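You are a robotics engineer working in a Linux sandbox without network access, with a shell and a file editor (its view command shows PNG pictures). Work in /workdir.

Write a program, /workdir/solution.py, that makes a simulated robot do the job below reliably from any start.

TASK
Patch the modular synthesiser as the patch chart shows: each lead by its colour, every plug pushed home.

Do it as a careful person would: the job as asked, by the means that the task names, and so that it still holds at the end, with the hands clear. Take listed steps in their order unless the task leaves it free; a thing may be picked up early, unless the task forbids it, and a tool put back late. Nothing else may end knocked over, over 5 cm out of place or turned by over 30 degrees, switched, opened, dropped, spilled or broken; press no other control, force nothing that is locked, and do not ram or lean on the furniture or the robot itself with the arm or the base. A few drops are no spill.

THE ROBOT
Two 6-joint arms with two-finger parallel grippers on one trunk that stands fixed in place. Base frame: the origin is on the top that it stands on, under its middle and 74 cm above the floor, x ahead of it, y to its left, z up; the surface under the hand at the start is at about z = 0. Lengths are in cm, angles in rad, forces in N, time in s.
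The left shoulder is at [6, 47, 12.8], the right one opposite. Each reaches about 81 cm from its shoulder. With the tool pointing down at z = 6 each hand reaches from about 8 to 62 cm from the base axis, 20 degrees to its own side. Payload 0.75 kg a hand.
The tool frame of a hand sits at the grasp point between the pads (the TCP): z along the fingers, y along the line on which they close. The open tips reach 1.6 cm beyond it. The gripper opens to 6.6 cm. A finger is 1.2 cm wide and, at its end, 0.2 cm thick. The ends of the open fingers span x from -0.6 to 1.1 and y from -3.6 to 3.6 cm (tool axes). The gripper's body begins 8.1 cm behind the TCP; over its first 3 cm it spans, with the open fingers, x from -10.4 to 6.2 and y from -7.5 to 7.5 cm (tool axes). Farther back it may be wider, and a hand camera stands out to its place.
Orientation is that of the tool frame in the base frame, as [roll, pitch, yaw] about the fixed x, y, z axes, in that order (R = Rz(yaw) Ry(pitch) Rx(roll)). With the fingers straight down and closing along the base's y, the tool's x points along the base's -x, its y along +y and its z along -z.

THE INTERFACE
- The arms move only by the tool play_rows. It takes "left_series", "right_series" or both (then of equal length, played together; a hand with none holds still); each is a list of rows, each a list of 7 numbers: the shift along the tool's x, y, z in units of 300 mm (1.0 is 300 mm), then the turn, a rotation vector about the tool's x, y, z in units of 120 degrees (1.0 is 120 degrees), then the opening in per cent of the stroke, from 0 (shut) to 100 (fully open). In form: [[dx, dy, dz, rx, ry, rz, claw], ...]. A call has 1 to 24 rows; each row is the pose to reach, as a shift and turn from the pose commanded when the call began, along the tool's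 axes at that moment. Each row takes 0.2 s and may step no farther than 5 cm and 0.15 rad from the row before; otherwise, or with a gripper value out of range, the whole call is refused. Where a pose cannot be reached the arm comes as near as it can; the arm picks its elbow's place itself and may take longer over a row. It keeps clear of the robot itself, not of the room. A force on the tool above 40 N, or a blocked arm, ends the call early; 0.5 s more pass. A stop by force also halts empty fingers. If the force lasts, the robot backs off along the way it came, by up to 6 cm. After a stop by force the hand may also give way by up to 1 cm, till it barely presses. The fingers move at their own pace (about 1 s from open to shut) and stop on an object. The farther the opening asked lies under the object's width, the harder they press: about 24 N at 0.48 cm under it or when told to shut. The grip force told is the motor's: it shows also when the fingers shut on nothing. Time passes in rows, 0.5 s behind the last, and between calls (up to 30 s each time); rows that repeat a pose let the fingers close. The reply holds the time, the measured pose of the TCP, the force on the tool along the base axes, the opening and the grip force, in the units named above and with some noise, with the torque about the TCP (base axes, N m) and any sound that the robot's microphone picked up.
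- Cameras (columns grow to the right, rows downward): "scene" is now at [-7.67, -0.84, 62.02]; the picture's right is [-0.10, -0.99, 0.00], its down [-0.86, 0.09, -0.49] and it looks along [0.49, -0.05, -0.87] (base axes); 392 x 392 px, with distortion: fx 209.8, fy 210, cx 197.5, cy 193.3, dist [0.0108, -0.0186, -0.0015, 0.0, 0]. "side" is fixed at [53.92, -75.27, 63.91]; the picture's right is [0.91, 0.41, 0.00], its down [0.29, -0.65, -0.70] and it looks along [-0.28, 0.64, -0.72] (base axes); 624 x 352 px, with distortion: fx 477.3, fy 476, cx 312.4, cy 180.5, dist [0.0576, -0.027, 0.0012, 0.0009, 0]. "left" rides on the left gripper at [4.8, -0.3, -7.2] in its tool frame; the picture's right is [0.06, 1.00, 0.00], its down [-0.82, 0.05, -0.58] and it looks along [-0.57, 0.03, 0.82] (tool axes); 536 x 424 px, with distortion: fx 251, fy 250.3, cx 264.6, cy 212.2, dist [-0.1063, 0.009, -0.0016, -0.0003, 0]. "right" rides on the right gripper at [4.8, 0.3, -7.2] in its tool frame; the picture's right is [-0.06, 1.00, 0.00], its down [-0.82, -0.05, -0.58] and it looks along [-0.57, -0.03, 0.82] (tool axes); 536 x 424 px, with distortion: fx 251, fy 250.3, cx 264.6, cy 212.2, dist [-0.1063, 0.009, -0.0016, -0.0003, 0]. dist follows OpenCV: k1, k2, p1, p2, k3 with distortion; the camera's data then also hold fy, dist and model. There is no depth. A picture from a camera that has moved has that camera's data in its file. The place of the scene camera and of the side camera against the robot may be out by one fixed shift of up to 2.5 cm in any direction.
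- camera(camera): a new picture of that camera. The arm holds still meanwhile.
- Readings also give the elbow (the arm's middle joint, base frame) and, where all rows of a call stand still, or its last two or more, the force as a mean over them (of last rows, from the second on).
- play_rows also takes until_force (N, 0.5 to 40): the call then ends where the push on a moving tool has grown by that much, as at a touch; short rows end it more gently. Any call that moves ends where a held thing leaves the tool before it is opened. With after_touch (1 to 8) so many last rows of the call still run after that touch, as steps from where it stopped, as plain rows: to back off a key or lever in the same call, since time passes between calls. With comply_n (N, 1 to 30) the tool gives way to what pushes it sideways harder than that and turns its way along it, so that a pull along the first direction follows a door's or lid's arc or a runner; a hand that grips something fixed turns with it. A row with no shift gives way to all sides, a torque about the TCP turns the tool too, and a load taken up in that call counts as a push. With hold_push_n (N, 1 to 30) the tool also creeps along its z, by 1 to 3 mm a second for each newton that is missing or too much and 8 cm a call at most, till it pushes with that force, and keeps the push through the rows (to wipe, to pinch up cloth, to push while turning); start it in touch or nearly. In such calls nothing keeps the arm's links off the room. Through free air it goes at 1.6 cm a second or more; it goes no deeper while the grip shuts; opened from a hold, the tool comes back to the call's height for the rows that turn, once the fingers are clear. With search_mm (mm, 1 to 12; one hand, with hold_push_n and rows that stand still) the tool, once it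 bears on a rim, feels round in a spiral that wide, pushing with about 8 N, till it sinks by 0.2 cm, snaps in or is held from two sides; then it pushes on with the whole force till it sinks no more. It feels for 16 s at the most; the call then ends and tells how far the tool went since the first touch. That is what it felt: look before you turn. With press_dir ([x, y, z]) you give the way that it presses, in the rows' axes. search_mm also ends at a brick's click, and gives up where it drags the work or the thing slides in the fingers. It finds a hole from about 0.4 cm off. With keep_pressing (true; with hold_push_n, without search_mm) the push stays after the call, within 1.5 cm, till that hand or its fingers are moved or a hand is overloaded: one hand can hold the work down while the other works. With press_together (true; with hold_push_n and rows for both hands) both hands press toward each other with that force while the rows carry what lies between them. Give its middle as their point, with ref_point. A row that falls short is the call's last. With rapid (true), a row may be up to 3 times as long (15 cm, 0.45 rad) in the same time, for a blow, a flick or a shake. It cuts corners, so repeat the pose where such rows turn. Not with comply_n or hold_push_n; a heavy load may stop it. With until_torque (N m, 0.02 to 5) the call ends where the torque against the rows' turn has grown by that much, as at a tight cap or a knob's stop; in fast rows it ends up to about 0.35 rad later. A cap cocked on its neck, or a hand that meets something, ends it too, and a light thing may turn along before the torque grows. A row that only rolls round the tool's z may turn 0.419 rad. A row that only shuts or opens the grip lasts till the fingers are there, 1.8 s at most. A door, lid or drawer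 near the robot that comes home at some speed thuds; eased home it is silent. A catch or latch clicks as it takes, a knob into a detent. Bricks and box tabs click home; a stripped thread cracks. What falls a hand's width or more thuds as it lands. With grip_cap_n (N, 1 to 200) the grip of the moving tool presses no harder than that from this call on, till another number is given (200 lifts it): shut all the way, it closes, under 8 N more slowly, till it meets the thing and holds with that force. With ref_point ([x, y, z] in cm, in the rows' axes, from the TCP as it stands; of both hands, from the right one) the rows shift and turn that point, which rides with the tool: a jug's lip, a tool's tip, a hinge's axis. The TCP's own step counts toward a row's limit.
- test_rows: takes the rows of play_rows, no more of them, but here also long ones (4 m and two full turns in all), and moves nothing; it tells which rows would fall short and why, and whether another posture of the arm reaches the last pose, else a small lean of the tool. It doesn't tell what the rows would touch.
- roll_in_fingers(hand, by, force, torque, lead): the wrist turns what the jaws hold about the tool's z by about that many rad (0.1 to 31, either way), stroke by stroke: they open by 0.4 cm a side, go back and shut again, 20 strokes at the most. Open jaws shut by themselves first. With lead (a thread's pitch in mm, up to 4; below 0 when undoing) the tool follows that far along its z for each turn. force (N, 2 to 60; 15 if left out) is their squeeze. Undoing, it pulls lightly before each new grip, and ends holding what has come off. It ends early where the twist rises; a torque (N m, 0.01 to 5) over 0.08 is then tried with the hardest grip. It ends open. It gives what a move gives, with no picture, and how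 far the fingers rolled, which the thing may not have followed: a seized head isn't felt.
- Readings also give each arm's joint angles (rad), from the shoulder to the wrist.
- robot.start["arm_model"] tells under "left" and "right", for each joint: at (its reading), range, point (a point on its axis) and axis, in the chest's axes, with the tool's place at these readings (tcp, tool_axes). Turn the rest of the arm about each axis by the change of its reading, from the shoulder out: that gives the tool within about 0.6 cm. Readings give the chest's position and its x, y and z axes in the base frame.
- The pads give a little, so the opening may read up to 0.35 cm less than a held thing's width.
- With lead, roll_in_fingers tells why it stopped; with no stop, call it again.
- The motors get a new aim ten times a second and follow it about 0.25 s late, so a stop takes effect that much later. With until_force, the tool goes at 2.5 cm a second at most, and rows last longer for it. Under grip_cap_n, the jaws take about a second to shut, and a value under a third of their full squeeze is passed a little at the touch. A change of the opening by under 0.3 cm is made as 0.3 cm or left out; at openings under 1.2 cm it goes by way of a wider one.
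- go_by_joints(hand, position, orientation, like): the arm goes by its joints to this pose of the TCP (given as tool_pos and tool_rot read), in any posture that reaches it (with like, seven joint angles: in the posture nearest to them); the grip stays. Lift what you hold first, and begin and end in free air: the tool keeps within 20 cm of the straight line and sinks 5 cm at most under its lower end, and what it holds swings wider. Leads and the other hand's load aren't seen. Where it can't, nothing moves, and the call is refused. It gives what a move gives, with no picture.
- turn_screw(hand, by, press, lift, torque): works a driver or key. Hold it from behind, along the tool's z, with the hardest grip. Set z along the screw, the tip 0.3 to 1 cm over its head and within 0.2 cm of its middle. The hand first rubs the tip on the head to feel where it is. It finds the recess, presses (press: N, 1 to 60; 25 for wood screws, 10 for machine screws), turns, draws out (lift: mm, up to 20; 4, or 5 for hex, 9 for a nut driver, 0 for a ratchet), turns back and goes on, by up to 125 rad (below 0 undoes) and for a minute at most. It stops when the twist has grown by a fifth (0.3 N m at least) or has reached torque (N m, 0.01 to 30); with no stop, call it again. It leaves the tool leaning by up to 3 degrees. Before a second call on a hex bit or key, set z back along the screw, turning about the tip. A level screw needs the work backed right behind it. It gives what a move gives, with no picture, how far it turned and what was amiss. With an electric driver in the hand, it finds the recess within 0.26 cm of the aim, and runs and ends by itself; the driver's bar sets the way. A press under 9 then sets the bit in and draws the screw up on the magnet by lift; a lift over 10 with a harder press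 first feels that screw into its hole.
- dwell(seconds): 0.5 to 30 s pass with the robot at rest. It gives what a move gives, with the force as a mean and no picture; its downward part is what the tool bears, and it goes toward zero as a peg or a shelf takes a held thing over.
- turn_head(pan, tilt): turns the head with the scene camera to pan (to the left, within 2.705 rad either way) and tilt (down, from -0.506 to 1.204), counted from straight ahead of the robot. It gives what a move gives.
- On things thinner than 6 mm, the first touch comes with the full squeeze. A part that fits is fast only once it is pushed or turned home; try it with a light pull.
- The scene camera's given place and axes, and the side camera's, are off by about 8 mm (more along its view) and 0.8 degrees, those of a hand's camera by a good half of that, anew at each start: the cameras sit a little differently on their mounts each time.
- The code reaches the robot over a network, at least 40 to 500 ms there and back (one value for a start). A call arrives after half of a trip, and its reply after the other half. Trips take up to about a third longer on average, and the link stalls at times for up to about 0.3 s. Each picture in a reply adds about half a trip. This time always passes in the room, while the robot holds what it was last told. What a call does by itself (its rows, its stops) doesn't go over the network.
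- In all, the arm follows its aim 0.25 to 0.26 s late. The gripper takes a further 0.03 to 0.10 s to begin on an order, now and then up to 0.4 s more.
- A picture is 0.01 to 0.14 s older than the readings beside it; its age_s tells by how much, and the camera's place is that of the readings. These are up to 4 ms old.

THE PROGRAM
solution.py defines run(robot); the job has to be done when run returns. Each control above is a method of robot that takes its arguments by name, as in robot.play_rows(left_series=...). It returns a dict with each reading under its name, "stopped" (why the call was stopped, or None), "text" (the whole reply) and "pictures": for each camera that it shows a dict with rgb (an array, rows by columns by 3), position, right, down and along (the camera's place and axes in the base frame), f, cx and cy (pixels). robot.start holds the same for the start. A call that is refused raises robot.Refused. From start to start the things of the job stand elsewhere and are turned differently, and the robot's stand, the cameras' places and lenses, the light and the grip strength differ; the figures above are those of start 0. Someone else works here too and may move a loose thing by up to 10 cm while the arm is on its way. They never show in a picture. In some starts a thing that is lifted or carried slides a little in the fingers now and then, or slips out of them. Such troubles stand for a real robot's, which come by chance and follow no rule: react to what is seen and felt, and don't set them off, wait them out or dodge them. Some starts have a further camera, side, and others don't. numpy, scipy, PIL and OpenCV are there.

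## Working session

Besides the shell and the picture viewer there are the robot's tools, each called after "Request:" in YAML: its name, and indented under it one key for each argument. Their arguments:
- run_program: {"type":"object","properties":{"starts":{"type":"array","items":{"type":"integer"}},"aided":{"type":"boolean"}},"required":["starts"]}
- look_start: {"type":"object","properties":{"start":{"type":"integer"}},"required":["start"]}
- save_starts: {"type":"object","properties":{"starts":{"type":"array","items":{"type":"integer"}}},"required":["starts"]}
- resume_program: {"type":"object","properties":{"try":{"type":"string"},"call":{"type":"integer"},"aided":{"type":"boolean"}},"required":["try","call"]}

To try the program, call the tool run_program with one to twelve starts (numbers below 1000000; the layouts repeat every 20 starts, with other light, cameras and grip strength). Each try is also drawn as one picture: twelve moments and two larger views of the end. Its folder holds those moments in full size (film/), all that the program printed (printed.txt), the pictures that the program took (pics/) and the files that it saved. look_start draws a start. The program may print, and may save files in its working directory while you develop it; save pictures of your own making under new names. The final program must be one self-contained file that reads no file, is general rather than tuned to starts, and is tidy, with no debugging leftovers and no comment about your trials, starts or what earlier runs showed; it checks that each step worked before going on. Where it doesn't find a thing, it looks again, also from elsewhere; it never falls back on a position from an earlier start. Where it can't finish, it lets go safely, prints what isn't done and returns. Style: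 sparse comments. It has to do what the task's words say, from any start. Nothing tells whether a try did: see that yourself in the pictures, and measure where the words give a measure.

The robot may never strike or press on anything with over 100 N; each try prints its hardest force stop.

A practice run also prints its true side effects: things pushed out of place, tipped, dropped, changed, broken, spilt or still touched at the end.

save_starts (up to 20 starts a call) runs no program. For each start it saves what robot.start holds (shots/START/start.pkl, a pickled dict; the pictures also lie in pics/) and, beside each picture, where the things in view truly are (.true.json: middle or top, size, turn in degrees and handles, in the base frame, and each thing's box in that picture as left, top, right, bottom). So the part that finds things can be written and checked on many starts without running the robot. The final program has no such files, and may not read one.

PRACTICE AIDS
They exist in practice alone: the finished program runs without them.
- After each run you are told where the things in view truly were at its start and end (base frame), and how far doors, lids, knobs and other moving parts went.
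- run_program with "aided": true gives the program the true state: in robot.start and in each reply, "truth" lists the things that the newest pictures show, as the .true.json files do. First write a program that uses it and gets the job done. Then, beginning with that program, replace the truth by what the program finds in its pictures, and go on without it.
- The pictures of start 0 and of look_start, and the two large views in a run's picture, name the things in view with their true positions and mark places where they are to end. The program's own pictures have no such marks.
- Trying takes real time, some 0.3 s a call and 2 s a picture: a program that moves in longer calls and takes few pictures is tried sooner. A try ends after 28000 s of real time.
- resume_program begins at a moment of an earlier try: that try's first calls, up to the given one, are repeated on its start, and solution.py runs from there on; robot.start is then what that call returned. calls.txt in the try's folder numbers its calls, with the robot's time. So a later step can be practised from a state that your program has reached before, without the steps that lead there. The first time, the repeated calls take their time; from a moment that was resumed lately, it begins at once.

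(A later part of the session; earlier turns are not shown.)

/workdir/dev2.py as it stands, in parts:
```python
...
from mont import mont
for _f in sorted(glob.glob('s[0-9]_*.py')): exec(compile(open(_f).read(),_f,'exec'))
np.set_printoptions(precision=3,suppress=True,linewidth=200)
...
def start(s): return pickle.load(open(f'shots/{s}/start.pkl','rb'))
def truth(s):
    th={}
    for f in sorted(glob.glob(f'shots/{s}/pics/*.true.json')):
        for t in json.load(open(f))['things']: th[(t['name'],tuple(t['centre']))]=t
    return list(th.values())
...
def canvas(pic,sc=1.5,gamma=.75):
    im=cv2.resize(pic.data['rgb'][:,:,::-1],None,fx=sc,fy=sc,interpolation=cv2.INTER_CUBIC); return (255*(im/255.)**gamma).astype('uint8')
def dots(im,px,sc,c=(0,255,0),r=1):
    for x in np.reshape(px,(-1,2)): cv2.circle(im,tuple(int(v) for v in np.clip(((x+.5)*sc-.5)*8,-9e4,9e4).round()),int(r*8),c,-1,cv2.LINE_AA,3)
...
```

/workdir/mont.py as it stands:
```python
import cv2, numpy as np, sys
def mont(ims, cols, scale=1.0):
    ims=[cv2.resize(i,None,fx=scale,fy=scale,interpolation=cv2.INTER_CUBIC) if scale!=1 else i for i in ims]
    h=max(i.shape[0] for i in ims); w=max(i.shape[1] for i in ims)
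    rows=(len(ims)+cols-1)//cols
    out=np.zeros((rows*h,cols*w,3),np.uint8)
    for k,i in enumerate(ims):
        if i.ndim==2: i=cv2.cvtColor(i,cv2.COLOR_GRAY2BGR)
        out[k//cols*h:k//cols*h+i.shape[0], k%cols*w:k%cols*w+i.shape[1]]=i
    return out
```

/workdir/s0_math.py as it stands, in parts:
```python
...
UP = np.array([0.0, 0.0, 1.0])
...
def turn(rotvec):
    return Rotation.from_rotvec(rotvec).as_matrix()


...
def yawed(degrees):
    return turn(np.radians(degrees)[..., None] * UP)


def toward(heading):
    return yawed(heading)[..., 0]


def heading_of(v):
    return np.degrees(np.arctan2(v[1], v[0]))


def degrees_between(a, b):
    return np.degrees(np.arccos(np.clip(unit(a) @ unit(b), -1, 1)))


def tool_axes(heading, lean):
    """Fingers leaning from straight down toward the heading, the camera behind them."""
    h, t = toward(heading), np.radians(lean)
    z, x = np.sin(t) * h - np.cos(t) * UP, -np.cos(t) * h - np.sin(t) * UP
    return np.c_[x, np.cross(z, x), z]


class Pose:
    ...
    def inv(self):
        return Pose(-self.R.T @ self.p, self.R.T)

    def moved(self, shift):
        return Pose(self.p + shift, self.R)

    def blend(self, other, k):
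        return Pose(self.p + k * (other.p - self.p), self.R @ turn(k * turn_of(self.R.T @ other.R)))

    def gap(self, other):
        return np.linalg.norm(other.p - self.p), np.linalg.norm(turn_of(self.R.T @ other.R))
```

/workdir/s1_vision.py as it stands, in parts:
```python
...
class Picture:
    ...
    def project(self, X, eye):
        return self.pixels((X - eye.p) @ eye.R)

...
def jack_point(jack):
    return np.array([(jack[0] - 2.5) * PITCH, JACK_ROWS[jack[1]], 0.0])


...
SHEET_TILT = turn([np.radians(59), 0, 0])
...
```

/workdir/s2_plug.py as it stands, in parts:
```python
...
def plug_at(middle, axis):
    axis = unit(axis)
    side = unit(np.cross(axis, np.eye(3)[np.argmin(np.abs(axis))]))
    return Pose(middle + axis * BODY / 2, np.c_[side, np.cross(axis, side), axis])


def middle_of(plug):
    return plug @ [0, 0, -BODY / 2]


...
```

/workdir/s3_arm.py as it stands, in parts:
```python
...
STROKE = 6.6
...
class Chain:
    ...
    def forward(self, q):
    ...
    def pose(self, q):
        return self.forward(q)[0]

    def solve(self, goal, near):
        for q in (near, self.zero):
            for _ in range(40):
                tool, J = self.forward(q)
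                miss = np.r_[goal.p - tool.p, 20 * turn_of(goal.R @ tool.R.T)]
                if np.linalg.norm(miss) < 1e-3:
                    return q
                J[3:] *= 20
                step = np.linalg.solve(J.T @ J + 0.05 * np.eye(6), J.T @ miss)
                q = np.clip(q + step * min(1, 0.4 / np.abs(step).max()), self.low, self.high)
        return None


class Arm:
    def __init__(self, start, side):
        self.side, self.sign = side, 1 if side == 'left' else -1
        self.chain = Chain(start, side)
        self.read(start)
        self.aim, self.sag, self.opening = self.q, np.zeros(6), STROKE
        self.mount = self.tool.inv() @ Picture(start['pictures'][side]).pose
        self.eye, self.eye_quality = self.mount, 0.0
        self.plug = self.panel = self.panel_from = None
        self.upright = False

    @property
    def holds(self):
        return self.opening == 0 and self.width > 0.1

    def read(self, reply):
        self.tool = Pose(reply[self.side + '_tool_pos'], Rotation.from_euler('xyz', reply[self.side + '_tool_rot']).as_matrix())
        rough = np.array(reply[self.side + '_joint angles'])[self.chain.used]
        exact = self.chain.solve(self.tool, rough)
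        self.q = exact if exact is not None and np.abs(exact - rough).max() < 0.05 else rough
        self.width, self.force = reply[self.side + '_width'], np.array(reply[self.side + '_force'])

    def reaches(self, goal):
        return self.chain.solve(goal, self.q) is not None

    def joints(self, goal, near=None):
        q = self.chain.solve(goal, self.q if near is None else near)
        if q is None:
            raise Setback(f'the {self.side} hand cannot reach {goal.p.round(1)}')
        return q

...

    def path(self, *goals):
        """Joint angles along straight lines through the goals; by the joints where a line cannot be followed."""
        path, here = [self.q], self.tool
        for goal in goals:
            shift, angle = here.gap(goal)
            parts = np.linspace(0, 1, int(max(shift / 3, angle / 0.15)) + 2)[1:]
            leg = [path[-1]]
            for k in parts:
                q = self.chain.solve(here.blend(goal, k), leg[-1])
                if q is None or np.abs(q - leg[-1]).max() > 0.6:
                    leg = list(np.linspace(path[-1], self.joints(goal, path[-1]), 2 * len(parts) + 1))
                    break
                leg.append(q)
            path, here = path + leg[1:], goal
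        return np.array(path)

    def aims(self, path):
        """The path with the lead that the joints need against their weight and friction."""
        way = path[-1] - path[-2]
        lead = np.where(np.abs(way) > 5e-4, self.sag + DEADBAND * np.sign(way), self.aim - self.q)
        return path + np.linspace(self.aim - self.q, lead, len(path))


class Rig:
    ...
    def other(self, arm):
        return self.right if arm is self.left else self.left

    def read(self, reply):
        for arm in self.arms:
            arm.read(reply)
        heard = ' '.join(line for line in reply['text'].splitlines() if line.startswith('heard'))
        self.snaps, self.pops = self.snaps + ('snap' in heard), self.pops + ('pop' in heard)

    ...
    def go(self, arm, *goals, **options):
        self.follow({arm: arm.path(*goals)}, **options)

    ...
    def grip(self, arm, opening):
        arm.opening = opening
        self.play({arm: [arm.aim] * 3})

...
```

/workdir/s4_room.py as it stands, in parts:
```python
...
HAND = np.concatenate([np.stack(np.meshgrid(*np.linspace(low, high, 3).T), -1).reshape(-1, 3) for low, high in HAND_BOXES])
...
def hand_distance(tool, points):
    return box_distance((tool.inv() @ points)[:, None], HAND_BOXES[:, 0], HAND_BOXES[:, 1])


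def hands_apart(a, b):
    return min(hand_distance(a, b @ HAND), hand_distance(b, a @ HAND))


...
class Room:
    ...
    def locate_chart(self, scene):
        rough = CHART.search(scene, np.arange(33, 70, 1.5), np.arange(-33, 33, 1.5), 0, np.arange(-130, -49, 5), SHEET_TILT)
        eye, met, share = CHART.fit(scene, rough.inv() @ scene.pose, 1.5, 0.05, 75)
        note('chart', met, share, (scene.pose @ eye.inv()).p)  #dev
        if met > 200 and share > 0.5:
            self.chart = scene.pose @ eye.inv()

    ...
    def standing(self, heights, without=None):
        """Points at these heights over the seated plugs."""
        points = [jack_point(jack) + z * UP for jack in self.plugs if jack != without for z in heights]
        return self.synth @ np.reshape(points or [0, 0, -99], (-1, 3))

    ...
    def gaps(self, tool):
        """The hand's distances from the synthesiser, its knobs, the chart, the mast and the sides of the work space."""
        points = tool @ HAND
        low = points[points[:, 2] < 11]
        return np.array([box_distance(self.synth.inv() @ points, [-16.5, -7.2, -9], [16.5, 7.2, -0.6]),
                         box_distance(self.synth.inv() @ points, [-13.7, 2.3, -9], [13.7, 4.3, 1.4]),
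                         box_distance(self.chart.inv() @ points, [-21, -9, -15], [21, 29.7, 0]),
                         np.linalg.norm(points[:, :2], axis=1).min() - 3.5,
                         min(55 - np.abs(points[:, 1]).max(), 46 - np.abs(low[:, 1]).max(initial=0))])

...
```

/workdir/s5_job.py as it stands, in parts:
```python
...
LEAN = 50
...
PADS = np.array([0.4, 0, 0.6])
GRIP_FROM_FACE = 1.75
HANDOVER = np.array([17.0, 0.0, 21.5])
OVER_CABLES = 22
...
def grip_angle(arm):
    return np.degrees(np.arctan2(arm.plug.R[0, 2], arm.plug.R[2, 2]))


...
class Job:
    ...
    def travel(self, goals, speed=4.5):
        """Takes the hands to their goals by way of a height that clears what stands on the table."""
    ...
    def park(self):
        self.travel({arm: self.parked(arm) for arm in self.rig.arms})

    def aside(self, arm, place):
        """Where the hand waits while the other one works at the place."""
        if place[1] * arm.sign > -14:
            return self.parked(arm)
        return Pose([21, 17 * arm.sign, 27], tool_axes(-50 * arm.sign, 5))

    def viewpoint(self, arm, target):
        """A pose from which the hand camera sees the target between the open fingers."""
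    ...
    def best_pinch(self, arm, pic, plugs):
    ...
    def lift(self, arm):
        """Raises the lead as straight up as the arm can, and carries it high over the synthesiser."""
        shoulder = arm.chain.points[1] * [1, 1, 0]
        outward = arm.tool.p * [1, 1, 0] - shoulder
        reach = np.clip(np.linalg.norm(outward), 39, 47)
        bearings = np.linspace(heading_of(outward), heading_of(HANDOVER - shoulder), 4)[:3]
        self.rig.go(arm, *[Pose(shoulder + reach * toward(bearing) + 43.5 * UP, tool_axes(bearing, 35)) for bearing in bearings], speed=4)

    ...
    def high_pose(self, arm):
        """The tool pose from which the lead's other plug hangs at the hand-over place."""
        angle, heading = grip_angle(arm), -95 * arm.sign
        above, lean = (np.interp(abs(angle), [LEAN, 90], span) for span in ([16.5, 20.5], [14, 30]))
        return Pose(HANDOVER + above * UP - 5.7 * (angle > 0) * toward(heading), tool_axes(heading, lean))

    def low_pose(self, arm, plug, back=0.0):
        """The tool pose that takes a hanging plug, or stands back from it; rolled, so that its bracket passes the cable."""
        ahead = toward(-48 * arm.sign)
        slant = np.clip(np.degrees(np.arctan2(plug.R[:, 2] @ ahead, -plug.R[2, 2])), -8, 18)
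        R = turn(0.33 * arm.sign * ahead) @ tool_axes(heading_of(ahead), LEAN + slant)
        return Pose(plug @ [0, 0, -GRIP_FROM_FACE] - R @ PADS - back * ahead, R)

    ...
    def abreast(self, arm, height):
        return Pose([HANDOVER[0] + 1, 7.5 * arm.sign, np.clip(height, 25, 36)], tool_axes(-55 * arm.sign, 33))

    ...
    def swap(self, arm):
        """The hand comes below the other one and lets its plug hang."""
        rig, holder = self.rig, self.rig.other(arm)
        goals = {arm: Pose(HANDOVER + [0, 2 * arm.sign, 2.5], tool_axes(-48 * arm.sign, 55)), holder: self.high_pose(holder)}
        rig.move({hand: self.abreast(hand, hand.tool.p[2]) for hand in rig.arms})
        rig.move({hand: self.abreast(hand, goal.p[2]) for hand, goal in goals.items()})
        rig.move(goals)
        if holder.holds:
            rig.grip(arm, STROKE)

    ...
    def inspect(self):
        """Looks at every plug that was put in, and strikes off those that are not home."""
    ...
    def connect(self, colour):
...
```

```bash
cd /workdir && python3 - <<'E'
exec(open('dev2.py').read())
for t in truth(0):
    if 'synthesiser' in t['name'] or 'red' in t['name']: print(t)
E
cat > t16.py <<'E'
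exec(open('dev2.py').read())
def note(*a): pass
mark=mark_plug=trace_play=trace_look=checkpoint=true_plugs=note
DEV_PATIENCE=0
PATCH={'red':[(0,0),(1,0)],'yellow':[(0,1),(2,0)],'blue':[(1,1),(3,0)],'green':[(3,1),(4,0)],'purple':[(2,1),(4,1)]}
class Bot:
    def __init__(s,st): s.start=st
class FakePic:
    pass
def simulate(s,verbose=False):
    st=start(s); job=Job(Bot(st)); rig,room=job.rig,job.room; rng=np.random.default_rng(s)
    scene=Picture(st['pictures']['scene']); room.locate_chart(scene)
    T=truth(s); sy=[t for t in T if t['name']=='modular synthesiser'][0]
    room.synth=Pose([*sy['centre'][:2],5],yawed(float(sy['yaw']))); job.patch=PATCH; job.scene=scene
    if room.chart is None: room.chart=Pose([sy['centre'][0]+17,0,0],yawed(-90.)@SHEET_TILT)
    worst={}; ctx=['']
    def rec(k,v):
        if v<worst.get(k,(99,))[0]: worst[k]=(round(float(v),1),ctx[0]+':'+'/'.join(f.name for f in traceback.extract_stack()[3:-2] if f.name not in('follow','play','step','connect','work','go','move','wrap')))
    import traceback
    def play(aims,**o):
        n=len(next(iter(aims.values())))
        for i in range(n):
            for a,rows in aims.items():
                q=np.array(rows[i]); old=a.tool; a.tool=a.chain.pose(q); a.q=a.aim=q
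            rec('hands',hands_apart(rig.left.tool,rig.right.tool))
            for a in aims:
                g=room.gaps(a.tool)
                for k,v in zip(('synth','knobs','chart','mast','sides'),g): rec(k,v)
                rec('plugs',hand_distance(a.tool,room.standing((1,2,3),cur[0])))
            ends=[a.tool@(a.plug@[0,0,-3.6]) for a in rig.arms if a.holds]+[room.synth@(jack_point(j)+3.6*UP) for j,c in room.plugs.items() if c==ctx[0]]
            if len(ends)==2: rec('slack',22-np.linalg.norm(ends[0]-ends[1]))
        for a in aims:
            a.sag=np.zeros(6); a.width=0.84 if a.opening==0 else a.opening
    cur=[None]
    rig.play=play; rig.look=lambda a:None
    for a in rig.arms: a.aims=(lambda p:p)
    def fetch(colour):
        for a in rig.arms: a.opening=STROKE
        P=[t for t in T if t['name']==colour+' plug']; L=[t for t in T if t['name']==colour+' synth lead']
        if not P or not L: P=[dict(centre=[20,22,.5],yaw=90)]; L=[dict(centre=[28,22,0])]
        plugs=[]
        for t in P:
            ax=toward(t['yaw']+90.); ax*=np.sign(ax@(np.array(t['centre'])-L[0]['centre']))
            plugs.append((plug_at(np.array(t['centre'])-.2*ax,ax),.9))
        place=np.array(L[0]['centre'])*.5+.5*np.array(P[0]['centre'])
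        pic=FakePic(); pic.vivid=np.zeros((5,5),'f4'); pic.project=lambda X,e:np.zeros((len(X),2)); pic.pose=None
        for arm in sorted(rig.arms,key=lambda a:-a.sign*place[1]):
            tool=job.viewpoint(arm,place)
            job.travel({arm:tool,rig.other(arm):job.aside(rig.other(arm),place)})
            pinch=job.best_pinch(arm,pic,plugs)
            if pinch: break
        arm.opening=2.8
        job.travel({arm:job.pinch(*pinch).moved(6*UP)}); rig.go(arm,job.pinch(*pinch)); arm.plug,arm.upright=arm.tool.inv()@pinch[0],False; rig.grip(arm,0)
        rig.go(arm,arm.tool.moved(6*UP)); job.lift(arm)
    job.fetch=fetch
    hang={}
    def hanging(pic,colour,expected):
        if np.allclose(expected,HANDOVER): hang['p']=plug_at(HANDOVER+rng.normal(0,1.2,3),-UP+rng.normal(0,.12,3))
        return hang['p']
    job.hanging_plug=hanging
    def view(a): a.panel,a.panel_from=room.synth,a.tool; return 1
    job.view=view
    def measure(a,c): view(a); return room.synth.inv()@a.tool@a.plug
    job.measure=measure
    def lower(a,goal): rig.go(a,goal.moved(2*UP),goal)
    rig.lower_onto=lower
    def push(a,mouth): rig.go(a,mouth.moved(-1.4*UP)); return True
    job.push_home=push; job.proud_by=lambda v,c,j: (None if ctx[0]=='end' else 0.)
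    ins=job.insert
    def wrap(a,c,j): cur[0]=j; ins(a,c,j); cur[0]=None
    job.insert=wrap
    job.park(); worst.clear()
    try:
        for c in PATCH: ctx[0]=c; job.connect(c)
        ctx[0]='end'; job.inspect(); job.park()
    except Setback as e: print('SETBACK',ctx,e)
    lim=dict(hands=2.2,synth=.8,knobs=.8,chart=1.5,mast=2,sides=0,plugs=.8,slack=2.5)
    print(s,sy['centre'][:2],sy['yaw'],{k:v for k,v in worst.items() if verbose or v[0]<lim[k]})
for s in map(int,sys.argv[1:]): simulate(s)
E
time python3 t16.py 0 1
```

```text
{'name': 'red synth lead', 'centre': [29.1, 23.5, 0.2], 'corners': [[23.4, 23.2, 0.5], [24.8, 19.9, 0.5], [33.5, 23.5, 0.2], [32.6, 26.2, 0.2]], 'top_z': 0.5, 'box': [364, 61, 407, 74]}
{'name': 'red plug', 'centre': [21.3, 22.4, 0.5], 'size': [1.0, 1.0, 5.0], 'yaw': 112.0, 'tilt': 90, 'foot_top_z': [0.0, 1.0], 'box': [344, 59, 364, 64]}
{'name': 'red plug', 'centre': [22.6, 19.0, 0.5], 'size': [1.0, 1.0, 5.0], 'yaw': 112.0, 'tilt': 90, 'foot_top_z': [0.0, 1.0], 'box': [344, 68, 364, 71]}
{'name': 'modular synthesiser', 'centre': [30.2, -3.7, 3.1], 'size': [32.9, 14.4, 6.2], 'yaw': -77.0, 'tilt': 0, 'foot_top_z': [0.0, 6.2], 'box': [298, 68, 393, 200]}Traceback (most recent call last):
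  File "/workdir/t16.py", line 79, in <module>
    for s in map(int,sys.argv[1:]): simulate(s)
                                    ~~~~~~~~^^^
  File "/workdir/t16.py", line 74, in simulate
    for c in PATCH: ctx[0]=c; job.connect(c)
                              ~~~~~~~~~~~^^^
  File "s5_job.py", line 628, in connect
    self.step(colour, setbacks)
    ~~~~~~~~~^^^^^^^^^^^^^^^^^^
  File "s5_job.py", line 616, in step
    self.take(rig.other(holders[0]), colour)
    ~~~~~~~~~^^^^^^^^^^^^^^^^^^^^^^^^^^^^^^^
  File "s5_job.py", line 301, in take
    rig.grip(arm, 0)
    ~~~~~~~~^^^^^^^^
  File "s3_arm.py", line 196, in grip
    self.play({arm: [arm.aim] * 3})
    ~~~~~~~~~^^^^^^^^^^^^^^^^^^^^^^
  File "/workdir/t16.py", line 30, in play
    ends=[a.tool@(a.plug@[0,0,-3.6]) for a in rig.arms if a.holds]+[room.synth@(jack_point(j)+3.6*UP) for j,c in room.plugs.items() if c==ctx[0]]
                  ~~~~~~^~~~~~~~~~~
TypeError: unsupported operand type(s) for @: 'NoneType' and 'list'

real	0m0.834s
user	0m0.906s
sys	0m0.149s
```

```bash
cd /workdir && sed -i 's/for a in rig.arms if a.holds\]+/for a in rig.arms if a.holds and a.width<1]+/' t16.py && time python3 t16.py 0 1; wc -l s5_job.py
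```

```text
0 [30.2, -3.7] -77.0 {'synth': (-0.2, 'green:insert/approach'), 'knobs': (0.4, 'red:insert/push'), 'mast': (-2.3, 'yellow:take')}
646 s5_job.pyTraceback (most recent call last):
  File "/workdir/t16.py", line 79, in <module>
    for s in map(int,sys.argv[1:]): simulate(s)
                                    ~~~~~~~~^^^
  File "/workdir/t16.py", line 74, in simulate
    for c in PATCH: ctx[0]=c; job.connect(c)
                              ~~~~~~~~~~~^^^
  File "s5_job.py", line 628, in connect
    self.step(colour, setbacks)
    ~~~~~~~~~^^^^^^^^^^^^^^^^^^
  File "s5_job.py", line 614, in step
    self.fetch(colour)
    ~~~~~~~~~~^^^^^^^^
  File "/workdir/t16.py", line 53, in fetch
    job.travel({arm:job.pinch(*pinch).moved(6*UP)}); rig.go(arm,job.pinch(*pinch)); arm.plug,arm.upright=arm.tool.inv()@pinch[0],False; rig.grip(arm,0)
                    ~~~~~~~~~^^^^^^^^
TypeError: __main__.Job.pinch() argument after * must be an iterable, not NoneType

real	0m5.287s
user	0m5.394s
sys	0m0.136s
```

```bash
cd /workdir && python3 - <<'E'
s=open('t16.py').read()
s=s.replace("if f.name not in('follow','play','step','connect','work','go','move','wrap')))","if f.name not in('follow','play','step','connect','work','go','move','wrap')),info[0])")
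s=s.replace("worst={}; ctx=['']","worst={}; ctx=['']; info=['']")
s=s.replace("            rec('hands'","            info[0]=f'{i}/{n} {rig.left.tool.p.round(0)} {rig.right.tool.p.round(0)}'\n            rec('hands'")
s=s.replace("        arm.opening=2.8\n","        if not pinch: print('no pinch',colour,[(middle_of(p).round(1),p.R[:,2].round(1)) for p,_ in plugs]); pinch=job.best_pinch(arm,pic,[(plug_at(np.array([20,22.*arm.sign,.5]),[-1.,0,0]),.9)])\n        arm.opening=2.8\n")
s=s.replace("print(s,sy['centre'][:2],sy['yaw'],{k:v for k,v in worst.items() if verbose or v[0]<lim[k]})","print(s,sy['centre'][:2],sy['yaw']); [print('   ',k,*v) for k,v in worst.items() if verbose or v[0]<lim[k]]")
open('t16.py','w').write(s)
E
time python3 t16.py 0 1 2 3
```

```text
0 [30.2, -3.7] -77.0
    synth -0.2 green:insert/approach 7/22 [30. -5. 17.] [ 28. -20.   6.]
    knobs 0.4 red:insert/push 1/3 [27.  9.  7.] [32.  2. 14.]
    mast -2.3 yellow:take 0/5 [12.  2. 21.] [17. -6. 41.]
no pinch purple [(array([49.6, 18.1,  0.5]), array([-1. , -0.1,  0. ])), (array([49.9, 14.5,  0.5]), array([-1. , -0.1,  0. ]))]
1 [32.6, -3.9] -102.0
    hands 1.8 green:insert/approach 7/16 [27. -4. 17.] [ 29. -13.  14.]
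    synth 0.5 red:insert/approach 8/23 [30. 15.  7.] [27.  2. 10.]
    knobs 0.4 red:insert/push 1/3 [36. 14. 15.] [34.  3.  7.]
    mast -1.7 blue:take 0/5 [17.  6. 42.] [12. -4. 22.]
    slack 2.4 blue:swap 0/10 [18.  6. 42.] [14. -2. 22.]
2 [33.7, -1.2] -94.0
    hands 2.1 blue:swap 0/10 [18.  6. 42.] [16.  1. 25.]
    synth 0.7 red:insert/approach 8/21 [28. 18.  6.] [28.  4. 11.]
    knobs 0.5 green:insert/release/let_go/grip 2/3 [38. -2. 17.] [33. -9.  7.]
    mast -2.3 purple:take/grip 2/3 [17.  6. 42.] [15.  1. 24.]
purple lead: the plug hangs too near the other hand
SETBACK ['purple'] the plug hangs too near the other hand
3 [31.7, -1.9] -80.0
    synth 0.5 red:insert/approach 12/24 [22. 14.  6.] [24.  2. 12.]
    knobs 0.5 red:insert/release/let_go/grip 2/3 [29. 11.  7.] [34.  4. 14.]
    mast -2.4 red:take 0/5 [12.  2. 21.] [17. -6. 38.]
    slack 2.4 yellow:swap 0/10 [16. -1. 21.] [18. -6. 42.]
real	0m11.711s
user	0m11.745s
sys	0m0.248s
```

```bash
cd /workdir && cat > t17.py <<'E'
exec(open('dev2.py').read())
def note(*a): pass
class Bot:
    def __init__(s,st): s.start=st
job=Job(Bot(start(0))); L,R_=job.rig.arms
H=np.array([20.5,0,21.5]); rng=np.random.default_rng(0)
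N=[(rng.normal(0,[1.2,1.2,.7]),rng.normal(0,.12,3)) for _ in range(60)]
for th in (-48,-55,-62):
  for roll in (.33,.45):
    for hh in (80,95,110,125):
      out=[]
      for above,lean in ((16.5,14),(20.5,30)):
        hold=Pose(H+above*UP-5.7*toward(float(hh)),tool_axes(hh,lean))
        d=[];m=[];r=[]
        for dp,da in N:
            plug=plug_at(H+dp,-UP+da); ahead=toward(float(th))
            slant=np.clip(np.degrees(np.arctan2(plug.R[:,2]@ahead,-plug.R[2,2])),-8,18)
            R=turn(roll*ahead)@tool_axes(th,LEAN+slant); t=Pose(plug@[0,0,-1.75]-R@PADS,R)
            d.append(hands_apart(t,hold)); m.append(min(np.linalg.norm((t.moved(-b*ahead)@HAND)[:,:2],axis=1).min() for b in (0,3)))
            if hh==80 and lean==14: r.append(L.reaches(t.moved(-3*ahead)))
        out.append((R_.reaches(hold),np.percentile(d,[5,50]).round(1)))
      print(th,roll,hh,out,np.percentile(m,[5,50]).round(1),np.mean(r) if hh==80 and r else '')
E
python3 t17.py | sed 's/array//g'; python3 - <<'E'
exec(open('/workdir/dev2.py').read().replace("glob.glob('s[","glob.glob('/workdir/s["))
import os; os.chdir('/workdir')
p=Picture(start(0)['pictures']['side']); im=canvas(p,2)
for z in range(0,60,5):
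    dots(im,p.project(3.5*toward(np.arange(0,360,30.))+z*UP,p.pose),2,(0,255,0),1)
q=Picture(start(0)['pictures']['scene']); im2=canvas(q,1.8)
for z in range(0,50,8):
    dots(im2,q.project(3.5*toward(np.arange(0,360,30.))+z*UP,q.pose),1.8,(0,255,0),1)
cv2.imwrite('v/a.png',cv2.hconcat([im[:704,:700],im2[:704]]))
E
```

```text
-48 0.33 80 [(True, ([0.4, 2.8])), (True, ([2.8, 5.2]))] [4.9 6.8] 
-48 0.33 95 [(True, ([1.3, 4. ])), (True, ([3.5, 5.8]))] [4.9 6.8] 
-48 0.33 110 [(False, ([2.2, 5. ])), (True, ([4.2, 6.3]))] [4.9 6.8] 
-48 0.33 125 [(False, ([2.9, 5.7])), (False, ([4.7, 6.9]))] [4.9 6.8] 
-48 0.45 80 [(True, ([0.6, 2.8])), (True, ([3.1, 5.2]))] [3.8 5.5] 
-48 0.45 95 [(True, ([1.5, 4. ])), (True, ([3.8, 6. ]))] [3.8 5.5] 
-48 0.45 110 [(False, ([2.4, 5. ])), (True, ([4.5, 6.7]))] [3.8 5.5] 
-48 0.45 125 [(False, ([3.1, 6.1])), (False, ([5. , 7.4]))] [3.8 5.5] 
-55 0.33 80 [(True, ([1.1, 3.3])), (True, ([3.3, 5.6]))] [5.7 7.8] 
-55 0.33 95 [(True, ([1.9, 4.4])), (True, ([3.9, 6.2]))] [5.7 7.8] 
-55 0.33 110 [(False, ([2.7, 5.3])), (True, ([4.4, 6.7]))] [5.7 7.8] 
-55 0.33 125 [(False, ([3.4, 6. ])), (False, ([4.9, 7.2]))] [5.7 7.8] 
-55 0.45 80 [(True, ([1.1, 3.3])), (True, ([3.4, 5.7]))] [4.9 6.9] 
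-55 0.45 95 [(True, ([2.1, 4.4])), (True, ([4.2, 6.4]))] [4.9 6.9] 
-55 0.45 110 [(False, ([2.9, 5.6])), (True, ([4.9, 7.1]))] [4.9 6.9] 
-55 0.45 125 [(False, ([3.7, 6.5])), (False, ([5.4, 7.8]))] [4.9 6.9] 
-62 0.33 80 [(True, ([1.5, 3.9])), (True, ([3.5, 5.9]))] [6.7 8.7] 
-62 0.33 95 [(True, ([2.1, 4.9])), (True, ([4. , 6.4]))] [6.7 8.7] 
-62 0.33 110 [(False, ([3. , 5.6])), (True, ([4.6, 7. ]))] [6.7 8.7] 
-62 0.33 125 [(False, ([3.6, 6.2])), (False, ([5.2, 7.4]))] [6.7 8.7] 
-62 0.45 80 [(True, ([1.5, 4. ])), (True, ([3.8, 6.2]))] [6.1 8. ] 
-62 0.45 95 [(True, ([2.5, 5. ])), (True, ([4.6, 6.9]))] [6.1 8. ] 
-62 0.45 110 [(False, ([3.3, 5.9])), (True, ([5.2, 7.4]))] [6.1 8. ] 
-62 0.45 125 [(False, ([4.1, 6.9])), (False, ([5.8, 8.2]))] [6.1 8. ] 
```

View /workdir/v/a.png

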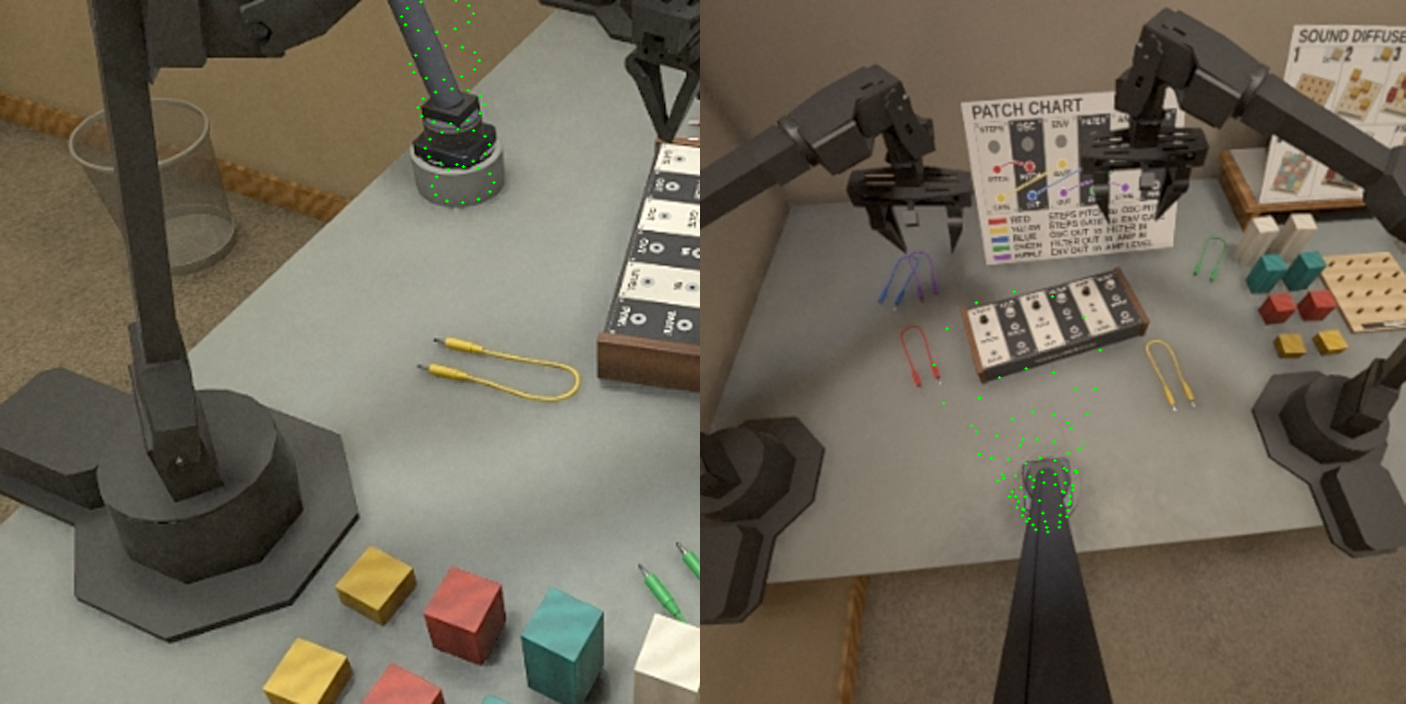

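```bash
cd /workdir && python3 - <<'E'
s=open('s4_room.py').read()
s=s.replace("np.linalg.norm(points[:, :2], axis=1).min() - 3.5,","(np.linalg.norm(points[:, :2], axis=1) - np.interp(points[:, 2], [10, 20], [4.5, 1.5])).min(),")
open('s4_room.py','w').write(s)
s=open('s5_job.py').read()
s=s.replace("HANDOVER = np.array([17.0, 0.0, 21.5])","HANDOVER = np.array([19.0, 0.0, 21.5])")
s=s.replace("grip_angle(arm), -95 * arm.sign","grip_angle(arm), -100 * arm.sign").replace("[14, 30]))","[17, 32]))")
s=s.replace("toward(-48 * arm.sign)","toward(-55 * arm.sign)").replace("tool_axes(-48 * arm.sign, 55)","tool_axes(-55 * arm.sign, 55)")
s=s.replace("[HANDOVER[0] + 1, 7.5","[HANDOVER[0], 7.5")
open('s5_job.py','w').write(s)
E
cat > t18.py <<'E'
exec(open('t16.py').read().split('for s in map')[0])
old=Arm.path
def path(self,*goals):
    here=self.tool; q=self.q
    for g in goals:
        for k in np.linspace(0,1,12)[1:]:
            q2=self.chain.solve(here.blend(g,k),q)
            if q2 is None or np.abs(q2-q).max()>.6:
                import traceback
                print(traceback.extract_stack()[-2].name,self.side,'k',round(k,2),'from',here.p.round(0),round(heading_of(here.R[:,2])),round(degrees_between(here.R[:,2],-UP)),'to',g.p.round(0),round(heading_of(g.R[:,2])),round(degrees_between(g.R[:,2],-UP)),'q',q.round(2),'->',None if q2 is None else q2.round(2),'goal',self.chain.solve(g,q).round(2)); break
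            q=q2
        here=g; q=self.joints(g,q)
    return old(self,*goals)
Arm.path=path
for s in map(int,sys.argv[1:]): simulate(s)
E
python3 t18.py 0 3
```

```text
travel right k 0.36 from [ 37. -38.  26.] 10 0 to [ 21. -17.  27.] 50 5 q [ 0.5  -0.19  1.67  0.    1.64  0.26] -> None goal [ 1.12 -0.13  1.58 -0.02  1.61  0.24]
go left k 0.27 from [22. 23.  7.] -56 0 to [27. 14. 44.] -57 35 q [ 1.04 -0.18  2.08 -0.07  1.15  1.2 ] -> None goal [ 0.99 -0.11  1.1   0.    1.55 -0.  ]
approach right k 0.27 from [32.  2. 14.] 81 55 to [23.  1. 17.] 27 50 q [ 1.05  0.22  1.86  0.91  0.21 -1.01] -> None goal [ 1.48  0.25  1.67 -0.95  0.93  1.5 ]
approach left k 0.73 from [24. 10. 11.] -14 50 to [31. 11. 14.] -68 55 q [ 1.12 -0.08  2.32 -1.62  0.21  1.79] -> None goal [ 0.82 -0.06  2.27  1.55  0.31 -1.77]
travel left k 0.09 from [31. 11. 14.] -68 55 to [21. 17. 27.] -50 5 q [ 0.82 -0.06  2.27  1.55  0.31 -1.77] -> [ 0.85 -0.12  2.24  0.99  0.3  -1.16] goal [ 1.12 -0.13  1.58 -0.02  1.61  0.24]
travel right k 0.27 from [ -8. -23.  22.] 0 30 to [ 15. -23.  11.] -172 10 q [ 2.2  -0.18  1.92 -0.32  1.64  2.19] -> None goal [ 1.11 -0.19  2.18  0.15  1.25  0.91]
go right k 0.18 from [ 14. -23.   7.] -172 10 to [ 19. -10.  44.] 71 35 q [ 1.16 -0.19  2.2   0.12  1.17  0.87] -> None goal [ 1.24 -0.11  1.1  -0.    1.55 -0.  ]
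approach left k 0.09 from [32.  9. 15.] -68 55 to [18.  9. 17.] -13 50 q [ 0.84 -0.02  2.17  1.37  0.29 -1.57] -> None goal [ 1.67  0.04  1.96 -0.95  1.2   1.83]
travel left k 0.36 from [16.  9. 22.] -14 50 to [37. 29. 22.] 0 0 q [ 1.42 -0.17  1.92 -0.63  1.22  1.43] -> None goal [0.52 0.   1.59 0.   1.54 0.52]
travel right k 0.18 from [21. -5. 22.] 52 55 to [ 21. -17.  27.] 50 5 q [ 1.39 -0.19  2.04 -0.71  0.6   0.95] -> None goal [ 1.12 -0.13  1.58 -0.02  1.61  0.24]
travel right k 0.18 from [24. -8. 15.] 52 55 to [ 37. -38.  22.] 0 0 q [ 1.22 -0.18  2.27 -0.95  0.35  1.21] -> None goal [ 0.27 -0.11  1.73  0.    1.53  0.27]
approach right k 0.27 from [19. -8. 28.] 55 33 to [ 27. -14.  17.] 27 50 q [ 1.35 -0.19  1.8  -0.34  0.99  0.58] -> None goal [ 1.31 -0.18  2.21 -1.02  0.74  1.51]
approach right k 0.36 from [ 28. -13.  11.] 27 49 to [ 32. -16.  15.] 82 55 q [ 1.09 -0.12  2.37 -1.4   0.28  1.64] -> None goal [ 0.56 -0.12  2.28  1.29  0.71 -1.8 ]
travel right k 0.18 from [ 32. -16.  15.] 81 55 to [ 21. -17.  27.] 50 5 q [ 0.61 -0.18  2.26  1.08  0.66 -1.51] -> None goal [ 1.12 -0.13  1.58 -0.02  1.61  0.24]
approach right k 0.18 from [19. -8. 28.] 55 33 to [ 28. -12.  15.] 66 55 q [ 1.32 -0.18  1.76 -0.23  0.99  0.41] -> None goal [ 0.91 -0.2   2.36  1.43  0.21 -1.58]
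approach right k 0.09 from [ 28. -12.  15.] 66 55 to [ 25. -13.  12.] 27 50 q [ 0.91 -0.2   2.36  1.43  0.21 -1.58] -> None goal [ 1.36 -0.07  2.31 -1.23  0.69  1.83]
travel right k 0.09 from [ 22. -15.  13.] 27 51 to [ 37. -38.  26.] 0 0 q [ 1.5  -0.18  2.37 -1.16  0.81  1.83] -> None goal [ 0.28 -0.12  1.6   0.    1.66  0.28]
travel right k 0.18 from [ 37. -38.  26.] -30 0 to [ 16. -10.  22.] 13 42 q [ 0.39 -0.19  1.69 -0.02  1.58  0.37] -> None goal [ 1.66 -0.04  1.82 -0.75  1.32  1.61]
travel left k 0.27 from [14.  7. 22.] -17 42 to [37. 38. 26.] 0 0 q [ 1.53 -0.13  1.84 -0.59  1.28  1.42] -> None goal [ 0.28 -0.12  1.6   0.    1.66  0.28]
travel right k 0.27 from [ 16. -10.  22.] 13 42 to [ 37. -38.  26.] 0 0 q [ 1.47 -0.2   1.91 -0.6   1.29  1.42] -> None goal [ 0.28 -0.12  1.6   0.    1.66  0.28]
travel right k 0.18 from [ 37. -38.  26.] -10 0 to [ 20. -14.  19.] 13 42 q [ 0.37 -0.19  1.69 -0.02  1.57  0.35] -> None goal [ 1.54 -0.16  2.05 -0.78  1.16  1.61]
travel right k 0.09 from [ 20. -14.  19.] 13 42 to [ 37. -38.  26.] 0 0 q [ 1.54 -0.16  2.05 -0.78  1.16  1.61] -> None goal [ 0.28 -0.12  1.6   0.    1.66  0.28]
0 [30.2, -3.7] -77.0
    synth -0.2 green:insert/approach 7/22 [30. -5. 17.] [ 28. -20.   6.]
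    knobs 0.4 red:insert/push 1/3 [27.  9.  7.] [32.  2. 14.]
    mast 1.0 purple:insert/approach 9/15 [20. -1. 16.] [24. -9. 18.]
    slack 2.4 yellow:swap 0/11 [16.  0. 21.] [20. -6. 41.]
travel left k 0.55 from [37. 38. 26.] -8 0 to [19. 22. 22.] -180 15 q [ 0.57 -0.2   1.75  0.07  1.69  0.57] -> None goal [ 0.94 -0.17  1.81  0.21  1.66  0.94]
travel right k 0.36 from [ 37. -38.  26.] 5 0 to [ 21. -17.  27.] 50 5 q [ 0.5  -0.19  1.67  0.    1.64  0.27] -> None goal [ 1.12 -0.13  1.58 -0.02  1.61  0.25]
go left k 0.09 from [18. 24.  7.] -61 0 to [24. 13. 44.] -62 35 q [ 1.09 -0.16  2.3   0.    1.01  1.07] -> None goal [ 1.09 -0.11  1.1   0.    1.55 -0.  ]
approach right k 0.27 from [34.  4. 14.] 80 55 to [25.  3. 17.] 25 50 q [ 1.04  0.29  1.75  0.75  0.22 -0.84] -> None goal [ 1.45  0.33  1.55 -0.93  0.95  1.46]
approach left k 0.64 from [26. 12. 11.] -15 51 to [33. 13. 14.] -70 55 q [ 1.07 -0.09  2.35 -1.64  0.22  1.82] -> None goal [ 0.71 -0.05  2.26  1.48  0.42 -1.79]
travel left k 0.09 from [32. 16. 16.] -70 55 to [21. 17. 27.] -50 5 q [ 0.64 -0.19  2.32  1.3   0.48 -1.63] -> None goal [ 1.12 -0.13  1.58 -0.02  1.61  0.24]
go right k 0.55 from [ 13. -16.   7.] 77 0 to [15. -9. 44.] 77 35 q [ 1.4  -0.2   1.78 -0.11  1.29  0.69] -> None goal [ 1.35 -0.11  1.1  -0.    1.55 -0.  ]
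approach left k 0.18 from [19.  8. 28.] -55 33 to [36. 13. 20.] -85 55 q [ 1.29 -0.18  1.74 -0.18  0.99  0.33] -> None goal [ 0.55  0.    1.95  1.08  0.85 -1.55]
approach left k 0.36 from [37. 10. 15.] -85 55 to [20. 11. 17.] -15 50 q [ 0.84 -0.07  2.19  1.18  0.27 -1.34] -> None goal [ 1.6  -0.05  2.06 -0.97  1.12  1.79]
travel left k 0.27 from [19. 12. 22.] -15 50 to [38. 27. 22.] 0 0 q [ 1.46 -0.19  1.97 -0.73  1.18  1.47] -> None goal [0.56 0.06 1.53 0.   1.56 0.56]
travel right k 0.09 from [23. -8. 17.] 50 55 to [ 28. -34.  22.] -180 15 q [ 1.32 -0.16  2.24 -1.19  0.39  1.43] -> None goal [ 0.46 -0.19  1.83  0.12  1.74  0.47]
go right k 0.18 from [ 27. -34.   7.] -167 10 to [ 39. -27.  44.] 32 35 q [ 0.52 -0.16  2.18  0.04  1.23  0.25] -> None goal [ 0.55 -0.11  1.1  -0.    1.55 -0.  ]
travel right k 0.09 from [ 31. -14.  16.] 65 45 to [ 21. -17.  27.] 50 5 q [ 0.82 -0.19  2.2   0.55  0.42 -0.74] -> None goal [ 1.12 -0.13  1.58 -0.02  1.61  0.25]
approach right k 0.27 from [19. -8. 28.] 55 33 to [ 26. -11.  15.] 50 55 q [ 1.33 -0.19  1.82 -0.29  0.92  0.49] -> None goal [ 1.18 -0.16  2.33 -1.43  0.25  1.61]
travel right k 0.18 from [ 23. -13.  13.] 25 50 to [ 37. -38.  26.] 0 0 q [ 1.39 -0.18  2.28 -0.97  0.8   1.61] -> None goal [ 0.28 -0.12  1.6   0.    1.66  0.28]
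travel right k 0.18 from [ 37. -38.  26.] -15 0 to [17. -7. 22.] 10 42 q [ 0.4  -0.19  1.68 -0.02  1.58  0.38] -> None goal [ 1.62  0.06  1.7  -0.75  1.35  1.6 ]
travel left k 0.18 from [16.  9. 22.] -20 42 to [37. 38. 26.] 0 0 q [ 1.56 -0.14  1.89 -0.67  1.22  1.42] -> None goal [ 0.28 -0.12  1.6   0.    1.66  0.28]
travel left k 0.18 from [37. 38. 26.] 21 0 to [17.  4. 22.] -20 42 q [ 0.4  -0.18  1.68 -0.01  1.58  0.37] -> None goal [ 1.61  0.09  1.65 -0.74  1.23  1.46]
travel right k 0.36 from [17. -7. 22.] 10 42 to [ 37. -38.  26.] 0 0 q [ 1.35 -0.18  1.85 -0.51  1.3   1.33] -> None goal [ 0.28 -0.12  1.6   0.    1.66  0.28]
travel right k 0.18 from [ 37. -38.  26.] 2 0 to [ 18. -12.  22.] 10 42 q [ 0.38 -0.19  1.69 -0.02  1.58  0.36] -> None goal [ 1.6  -0.1   1.88 -0.75  1.32  1.61]
travel left k 0.36 from [17.  4. 22.] -20 42 to [37. 38. 26.] 0 0 q [ 1.35 -0.15  1.82 -0.49  1.23  1.22] -> None goal [ 0.28 -0.12  1.6   0.    1.66  0.28]
travel right k 0.18 from [ 18. -12.  22.] 10 42 to [ 37. -38.  26.] 0 0 q [ 1.52 -0.17  1.92 -0.68  1.29  1.52] -> None goal [ 0.28 -0.12  1.6   0.    1.66  0.28]
3 [31.7, -1.9] -80.0
    hands 1.6 purple:take 3/5 [19. -1. 23.] [20. -6. 38.]
    synth 0.5 red:insert/approach 12/24 [22. 14.  6.] [24.  2. 12.]
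    knobs 0.5 red:insert/release/let_go/grip 2/3 [29. 11.  7.] [34.  4. 14.]
    slack 2.3 yellow:swap 0/11 [18. -1. 21.] [20. -6. 42.]
```

```bash
cd /workdir && python3 - <<'E'
s=open('s3_arm.py').read()
a=s.index("    def path(self, *goals):"); b=s.index("    def aims(self, path):")
s=s[:a]+'''    def path(self, *goals):
        """Joint angles that take the tool through the goals, as nearly along straight lines as they can."""
        path, here = [self.q], self.tool
        for goal in goals:
            q = self.joints(goal, path[-1])
            count = int(max(here.gap(goal)[0] / 3, np.abs(q - path[-1]).max() / 0.15)) + 2
            between = zip(np.linspace(path[-1], q, count)[1:-1], np.linspace(here.p, goal.p, count)[1:-1])
            path, here = path + [self.chain.steer(*point) for point in between] + [q], goal
        return np.array(path)

'''+s[b:]
s=s.replace('''        return None


class Arm:''','''        return None

    def steer(self, q, place):
        """The angles with the first three changed to bring the tool near the place, and to its height above all."""
        weights = np.array([1, 1, 5])
        for _ in range(6):
            tool, J = self.forward(q)
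            J, miss = J[:3, :3] * weights[:, None], (place - tool.p) * weights
            step = np.linalg.solve(J.T @ J + np.eye(3), J.T @ miss)
            kept = np.clip(q[:3] + step, self.low[:3], self.high[:3]) - q[:3]
            free = J * (np.abs(kept - step) < 1e-9)
            step = kept + np.linalg.solve(free.T @ free + np.eye(3), free.T @ (miss - J @ kept))
            q = np.clip(q + np.r_[step, 0, 0, 0], self.low, self.high)
        return q


class Arm:''')
open('s3_arm.py','w').write(s)
E
(python3 t16.py 0 1 2 3 4 5 6 7 8 9 > o1.txt 2>&1 &  python3 t16.py 10 11 12 13 14 15 16 17 18 19 > o2.txt 2>&1; wait); cat o1.txt o2.txt | grep -v 'knobs 0.[3-9]' | cut -c1-150
```

```text
0 [30.2, -3.7] -77.0
    hands 2.0 green:insert/approach 6/18 [28. -5. 17.] [ 30. -14.  12.]
    mast 0.5 purple:insert/approach 8/14 [20. -1. 17.] [ 26. -10.  18.]
    slack 2.4 yellow:swap 0/11 [16.  0. 21.] [20. -6. 41.]
no pinch purple [(array([49.6, 18.1,  0.5]), array([-1. , -0.1,  0. ])), (array([49.9, 14.5,  0.5]), array([-1. , -0.1,  0. ]))]
1 [32.6, -3.9] -102.0
    hands 0.2 green:insert/approach 8/18 [28. -4. 17.] [ 29. -13.  14.]
    slack 2.2 blue:swap 0/11 [20.  6. 42.] [16. -2. 22.]
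2 [33.7, -1.2] -94.0
    hands 0.7 green:insert/approach 8/18 [29. -2. 17.] [ 30. -11.  14.]
    mast 1.1 end:travel 2/17 [19.  2. 22.] [ 35. -35.  26.]
    slack 2.3 green:swap 0/11 [19.  1. 21.] [20. -6. 42.]
3 [31.7, -1.9] -80.0
    hands 1.0 green:insert/approach 7/17 [28. -3. 17.] [ 30. -13.  14.]
    slack 2.3 yellow:swap 0/11 [18. -1. 21.] [20. -6. 42.]
4 [32.4, -3.7] -97.0
    hands 1.5 green:insert/approach 7/19 [30. -4. 17.] [ 29. -14.  12.]
    slack 1.3 yellow:swap 0/11 [19.  1. 21.] [20. -6. 42.]
5 [36.1, -2.7] -86.0
    hands 1.7 green:insert/approach 7/17 [32. -4. 17.] [ 33. -14.  13.]
    slack 1.6 blue:swap 0/11 [20.  6. 42.] [19.  1. 21.]
6 [31.8, -3.2] -111.0
    hands -0.8 green:insert/approach 10/21 [27. -3. 17.] [ 27. -12.  15.]
    slack 0.7 red:swap 0/11 [20.  6. 42.] [20.  2. 20.]
7 [31.7, -2.6] -105.0
    hands 0.1 green:insert/approach 8/18 [27. -2. 17.] [ 27. -11.  14.]
    slack 0.4 blue:swap 0/11 [20.  6. 42.] [19. -0. 20.]
8 [32.9, -1.2] -89.0
    hands 0.8 green:insert/approach 8/18 [28. -2. 17.] [ 30. -12.  14.]
    chart 0.5 purple:fetch/grip 2/3 [49. 19.  2.] [ 21. -17.  27.]
    mast 0.6 end:travel 12/18 [34. 33. 25.] [18. -4. 21.]
    slack 0.7 green:swap 0/11 [21. -1. 20.] [20. -6. 42.]
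9 [34.5, -3.9] -92.0
    hands 1.3 yellow:insert/approach/come_abreast 0/12 [20.  6. 38.] [18.  2. 22.]
    slack 1.3 red:swap 0/11 [20.  6. 42.] [18. -0. 21.]
10 [31.2, 3.6] -85.0
    hands 1.9 purple:insert/approach/come_abreast 1/12 [19. -2. 21.] [20. -6. 38.]
    chart 1.1 purple:fetch/grip 2/3 [46. 27.  2.] [ 21. -17.  27.]
    slack 2.2 blue:swap 0/11 [20.  6. 42.] [18. -3. 22.]
11 [36.1, 3.0] -87.0
    hands 1.6 red:insert/approach 8/24 [34. 19. 14.] [35.  9. 15.]
    slack 2.4 blue:swap 0/11 [20.  6. 42.] [17. -1. 22.]
12 [30.6, -2.9] -113.0
    hands -0.8 green:insert/approach 10/21 [26. -3. 17.] [ 25. -11.  14.]
    slack 2.0 yellow:swap 0/11 [16.  0. 22.] [20. -6. 42.]
13 [36.6, -3.4] -98.0
    hands 0.6 green:insert/approach 8/18 [32. -3. 17.] [ 33. -13.  14.]
    slack 1.9 green:swap 0/11 [20.  0. 21.] [20. -6. 42.]
14 [37.7, 1.1] -90.0
    hands 1.6 red:insert/approach 8/23 [37. 17. 14.] [37.  7. 16.]
    slack 1.3 red:swap 0/11 [20.  6. 42.] [20. -1. 21.]
15 [35.7, -3.9] -78.0
    hands 1.8 green:insert/approach 7/17 [32. -5. 17.] [ 34. -15.  13.]
    mast 1.5 end:travel 3/19 [19. -0. 21.] [ 35. -34.  25.]
16 [34.7, -2.4] -114.0
    hands 1.8 green:insert/approach 11/21 [29. -2. 17.] [ 27. -12.  13.]
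17 [29.1, -3.0] -93.0
    hands 0.5 green:insert/approach 7/17 [25. -3. 17.] [ 26. -13.  14.]
    mast -0.8 purple:fetch/travel 3/20 [18. -3. 15.] [ 27. -13.  19.]
    slack 0.7 blue:swap 0/11 [20.  6. 42.] [19. -0. 20.]
18 [34.3, 2.9] -88.0
    hands 2.1 green:insert/approach 13/18 [26.  2. 14.] [ 29. -10.  15.]
    mast 1.8 end:travel 2/17 [19.  4. 22.] [ 35. -35.  26.]
19 [36.0, -2.7] -87.0
    hands 1.8 green:insert/approach 7/17 [32. -3. 17.] [ 33. -14.  13.]
    slack 1.5 blue:swap 0/11 [20.  6. 42.] [18. -0. 21.]
```

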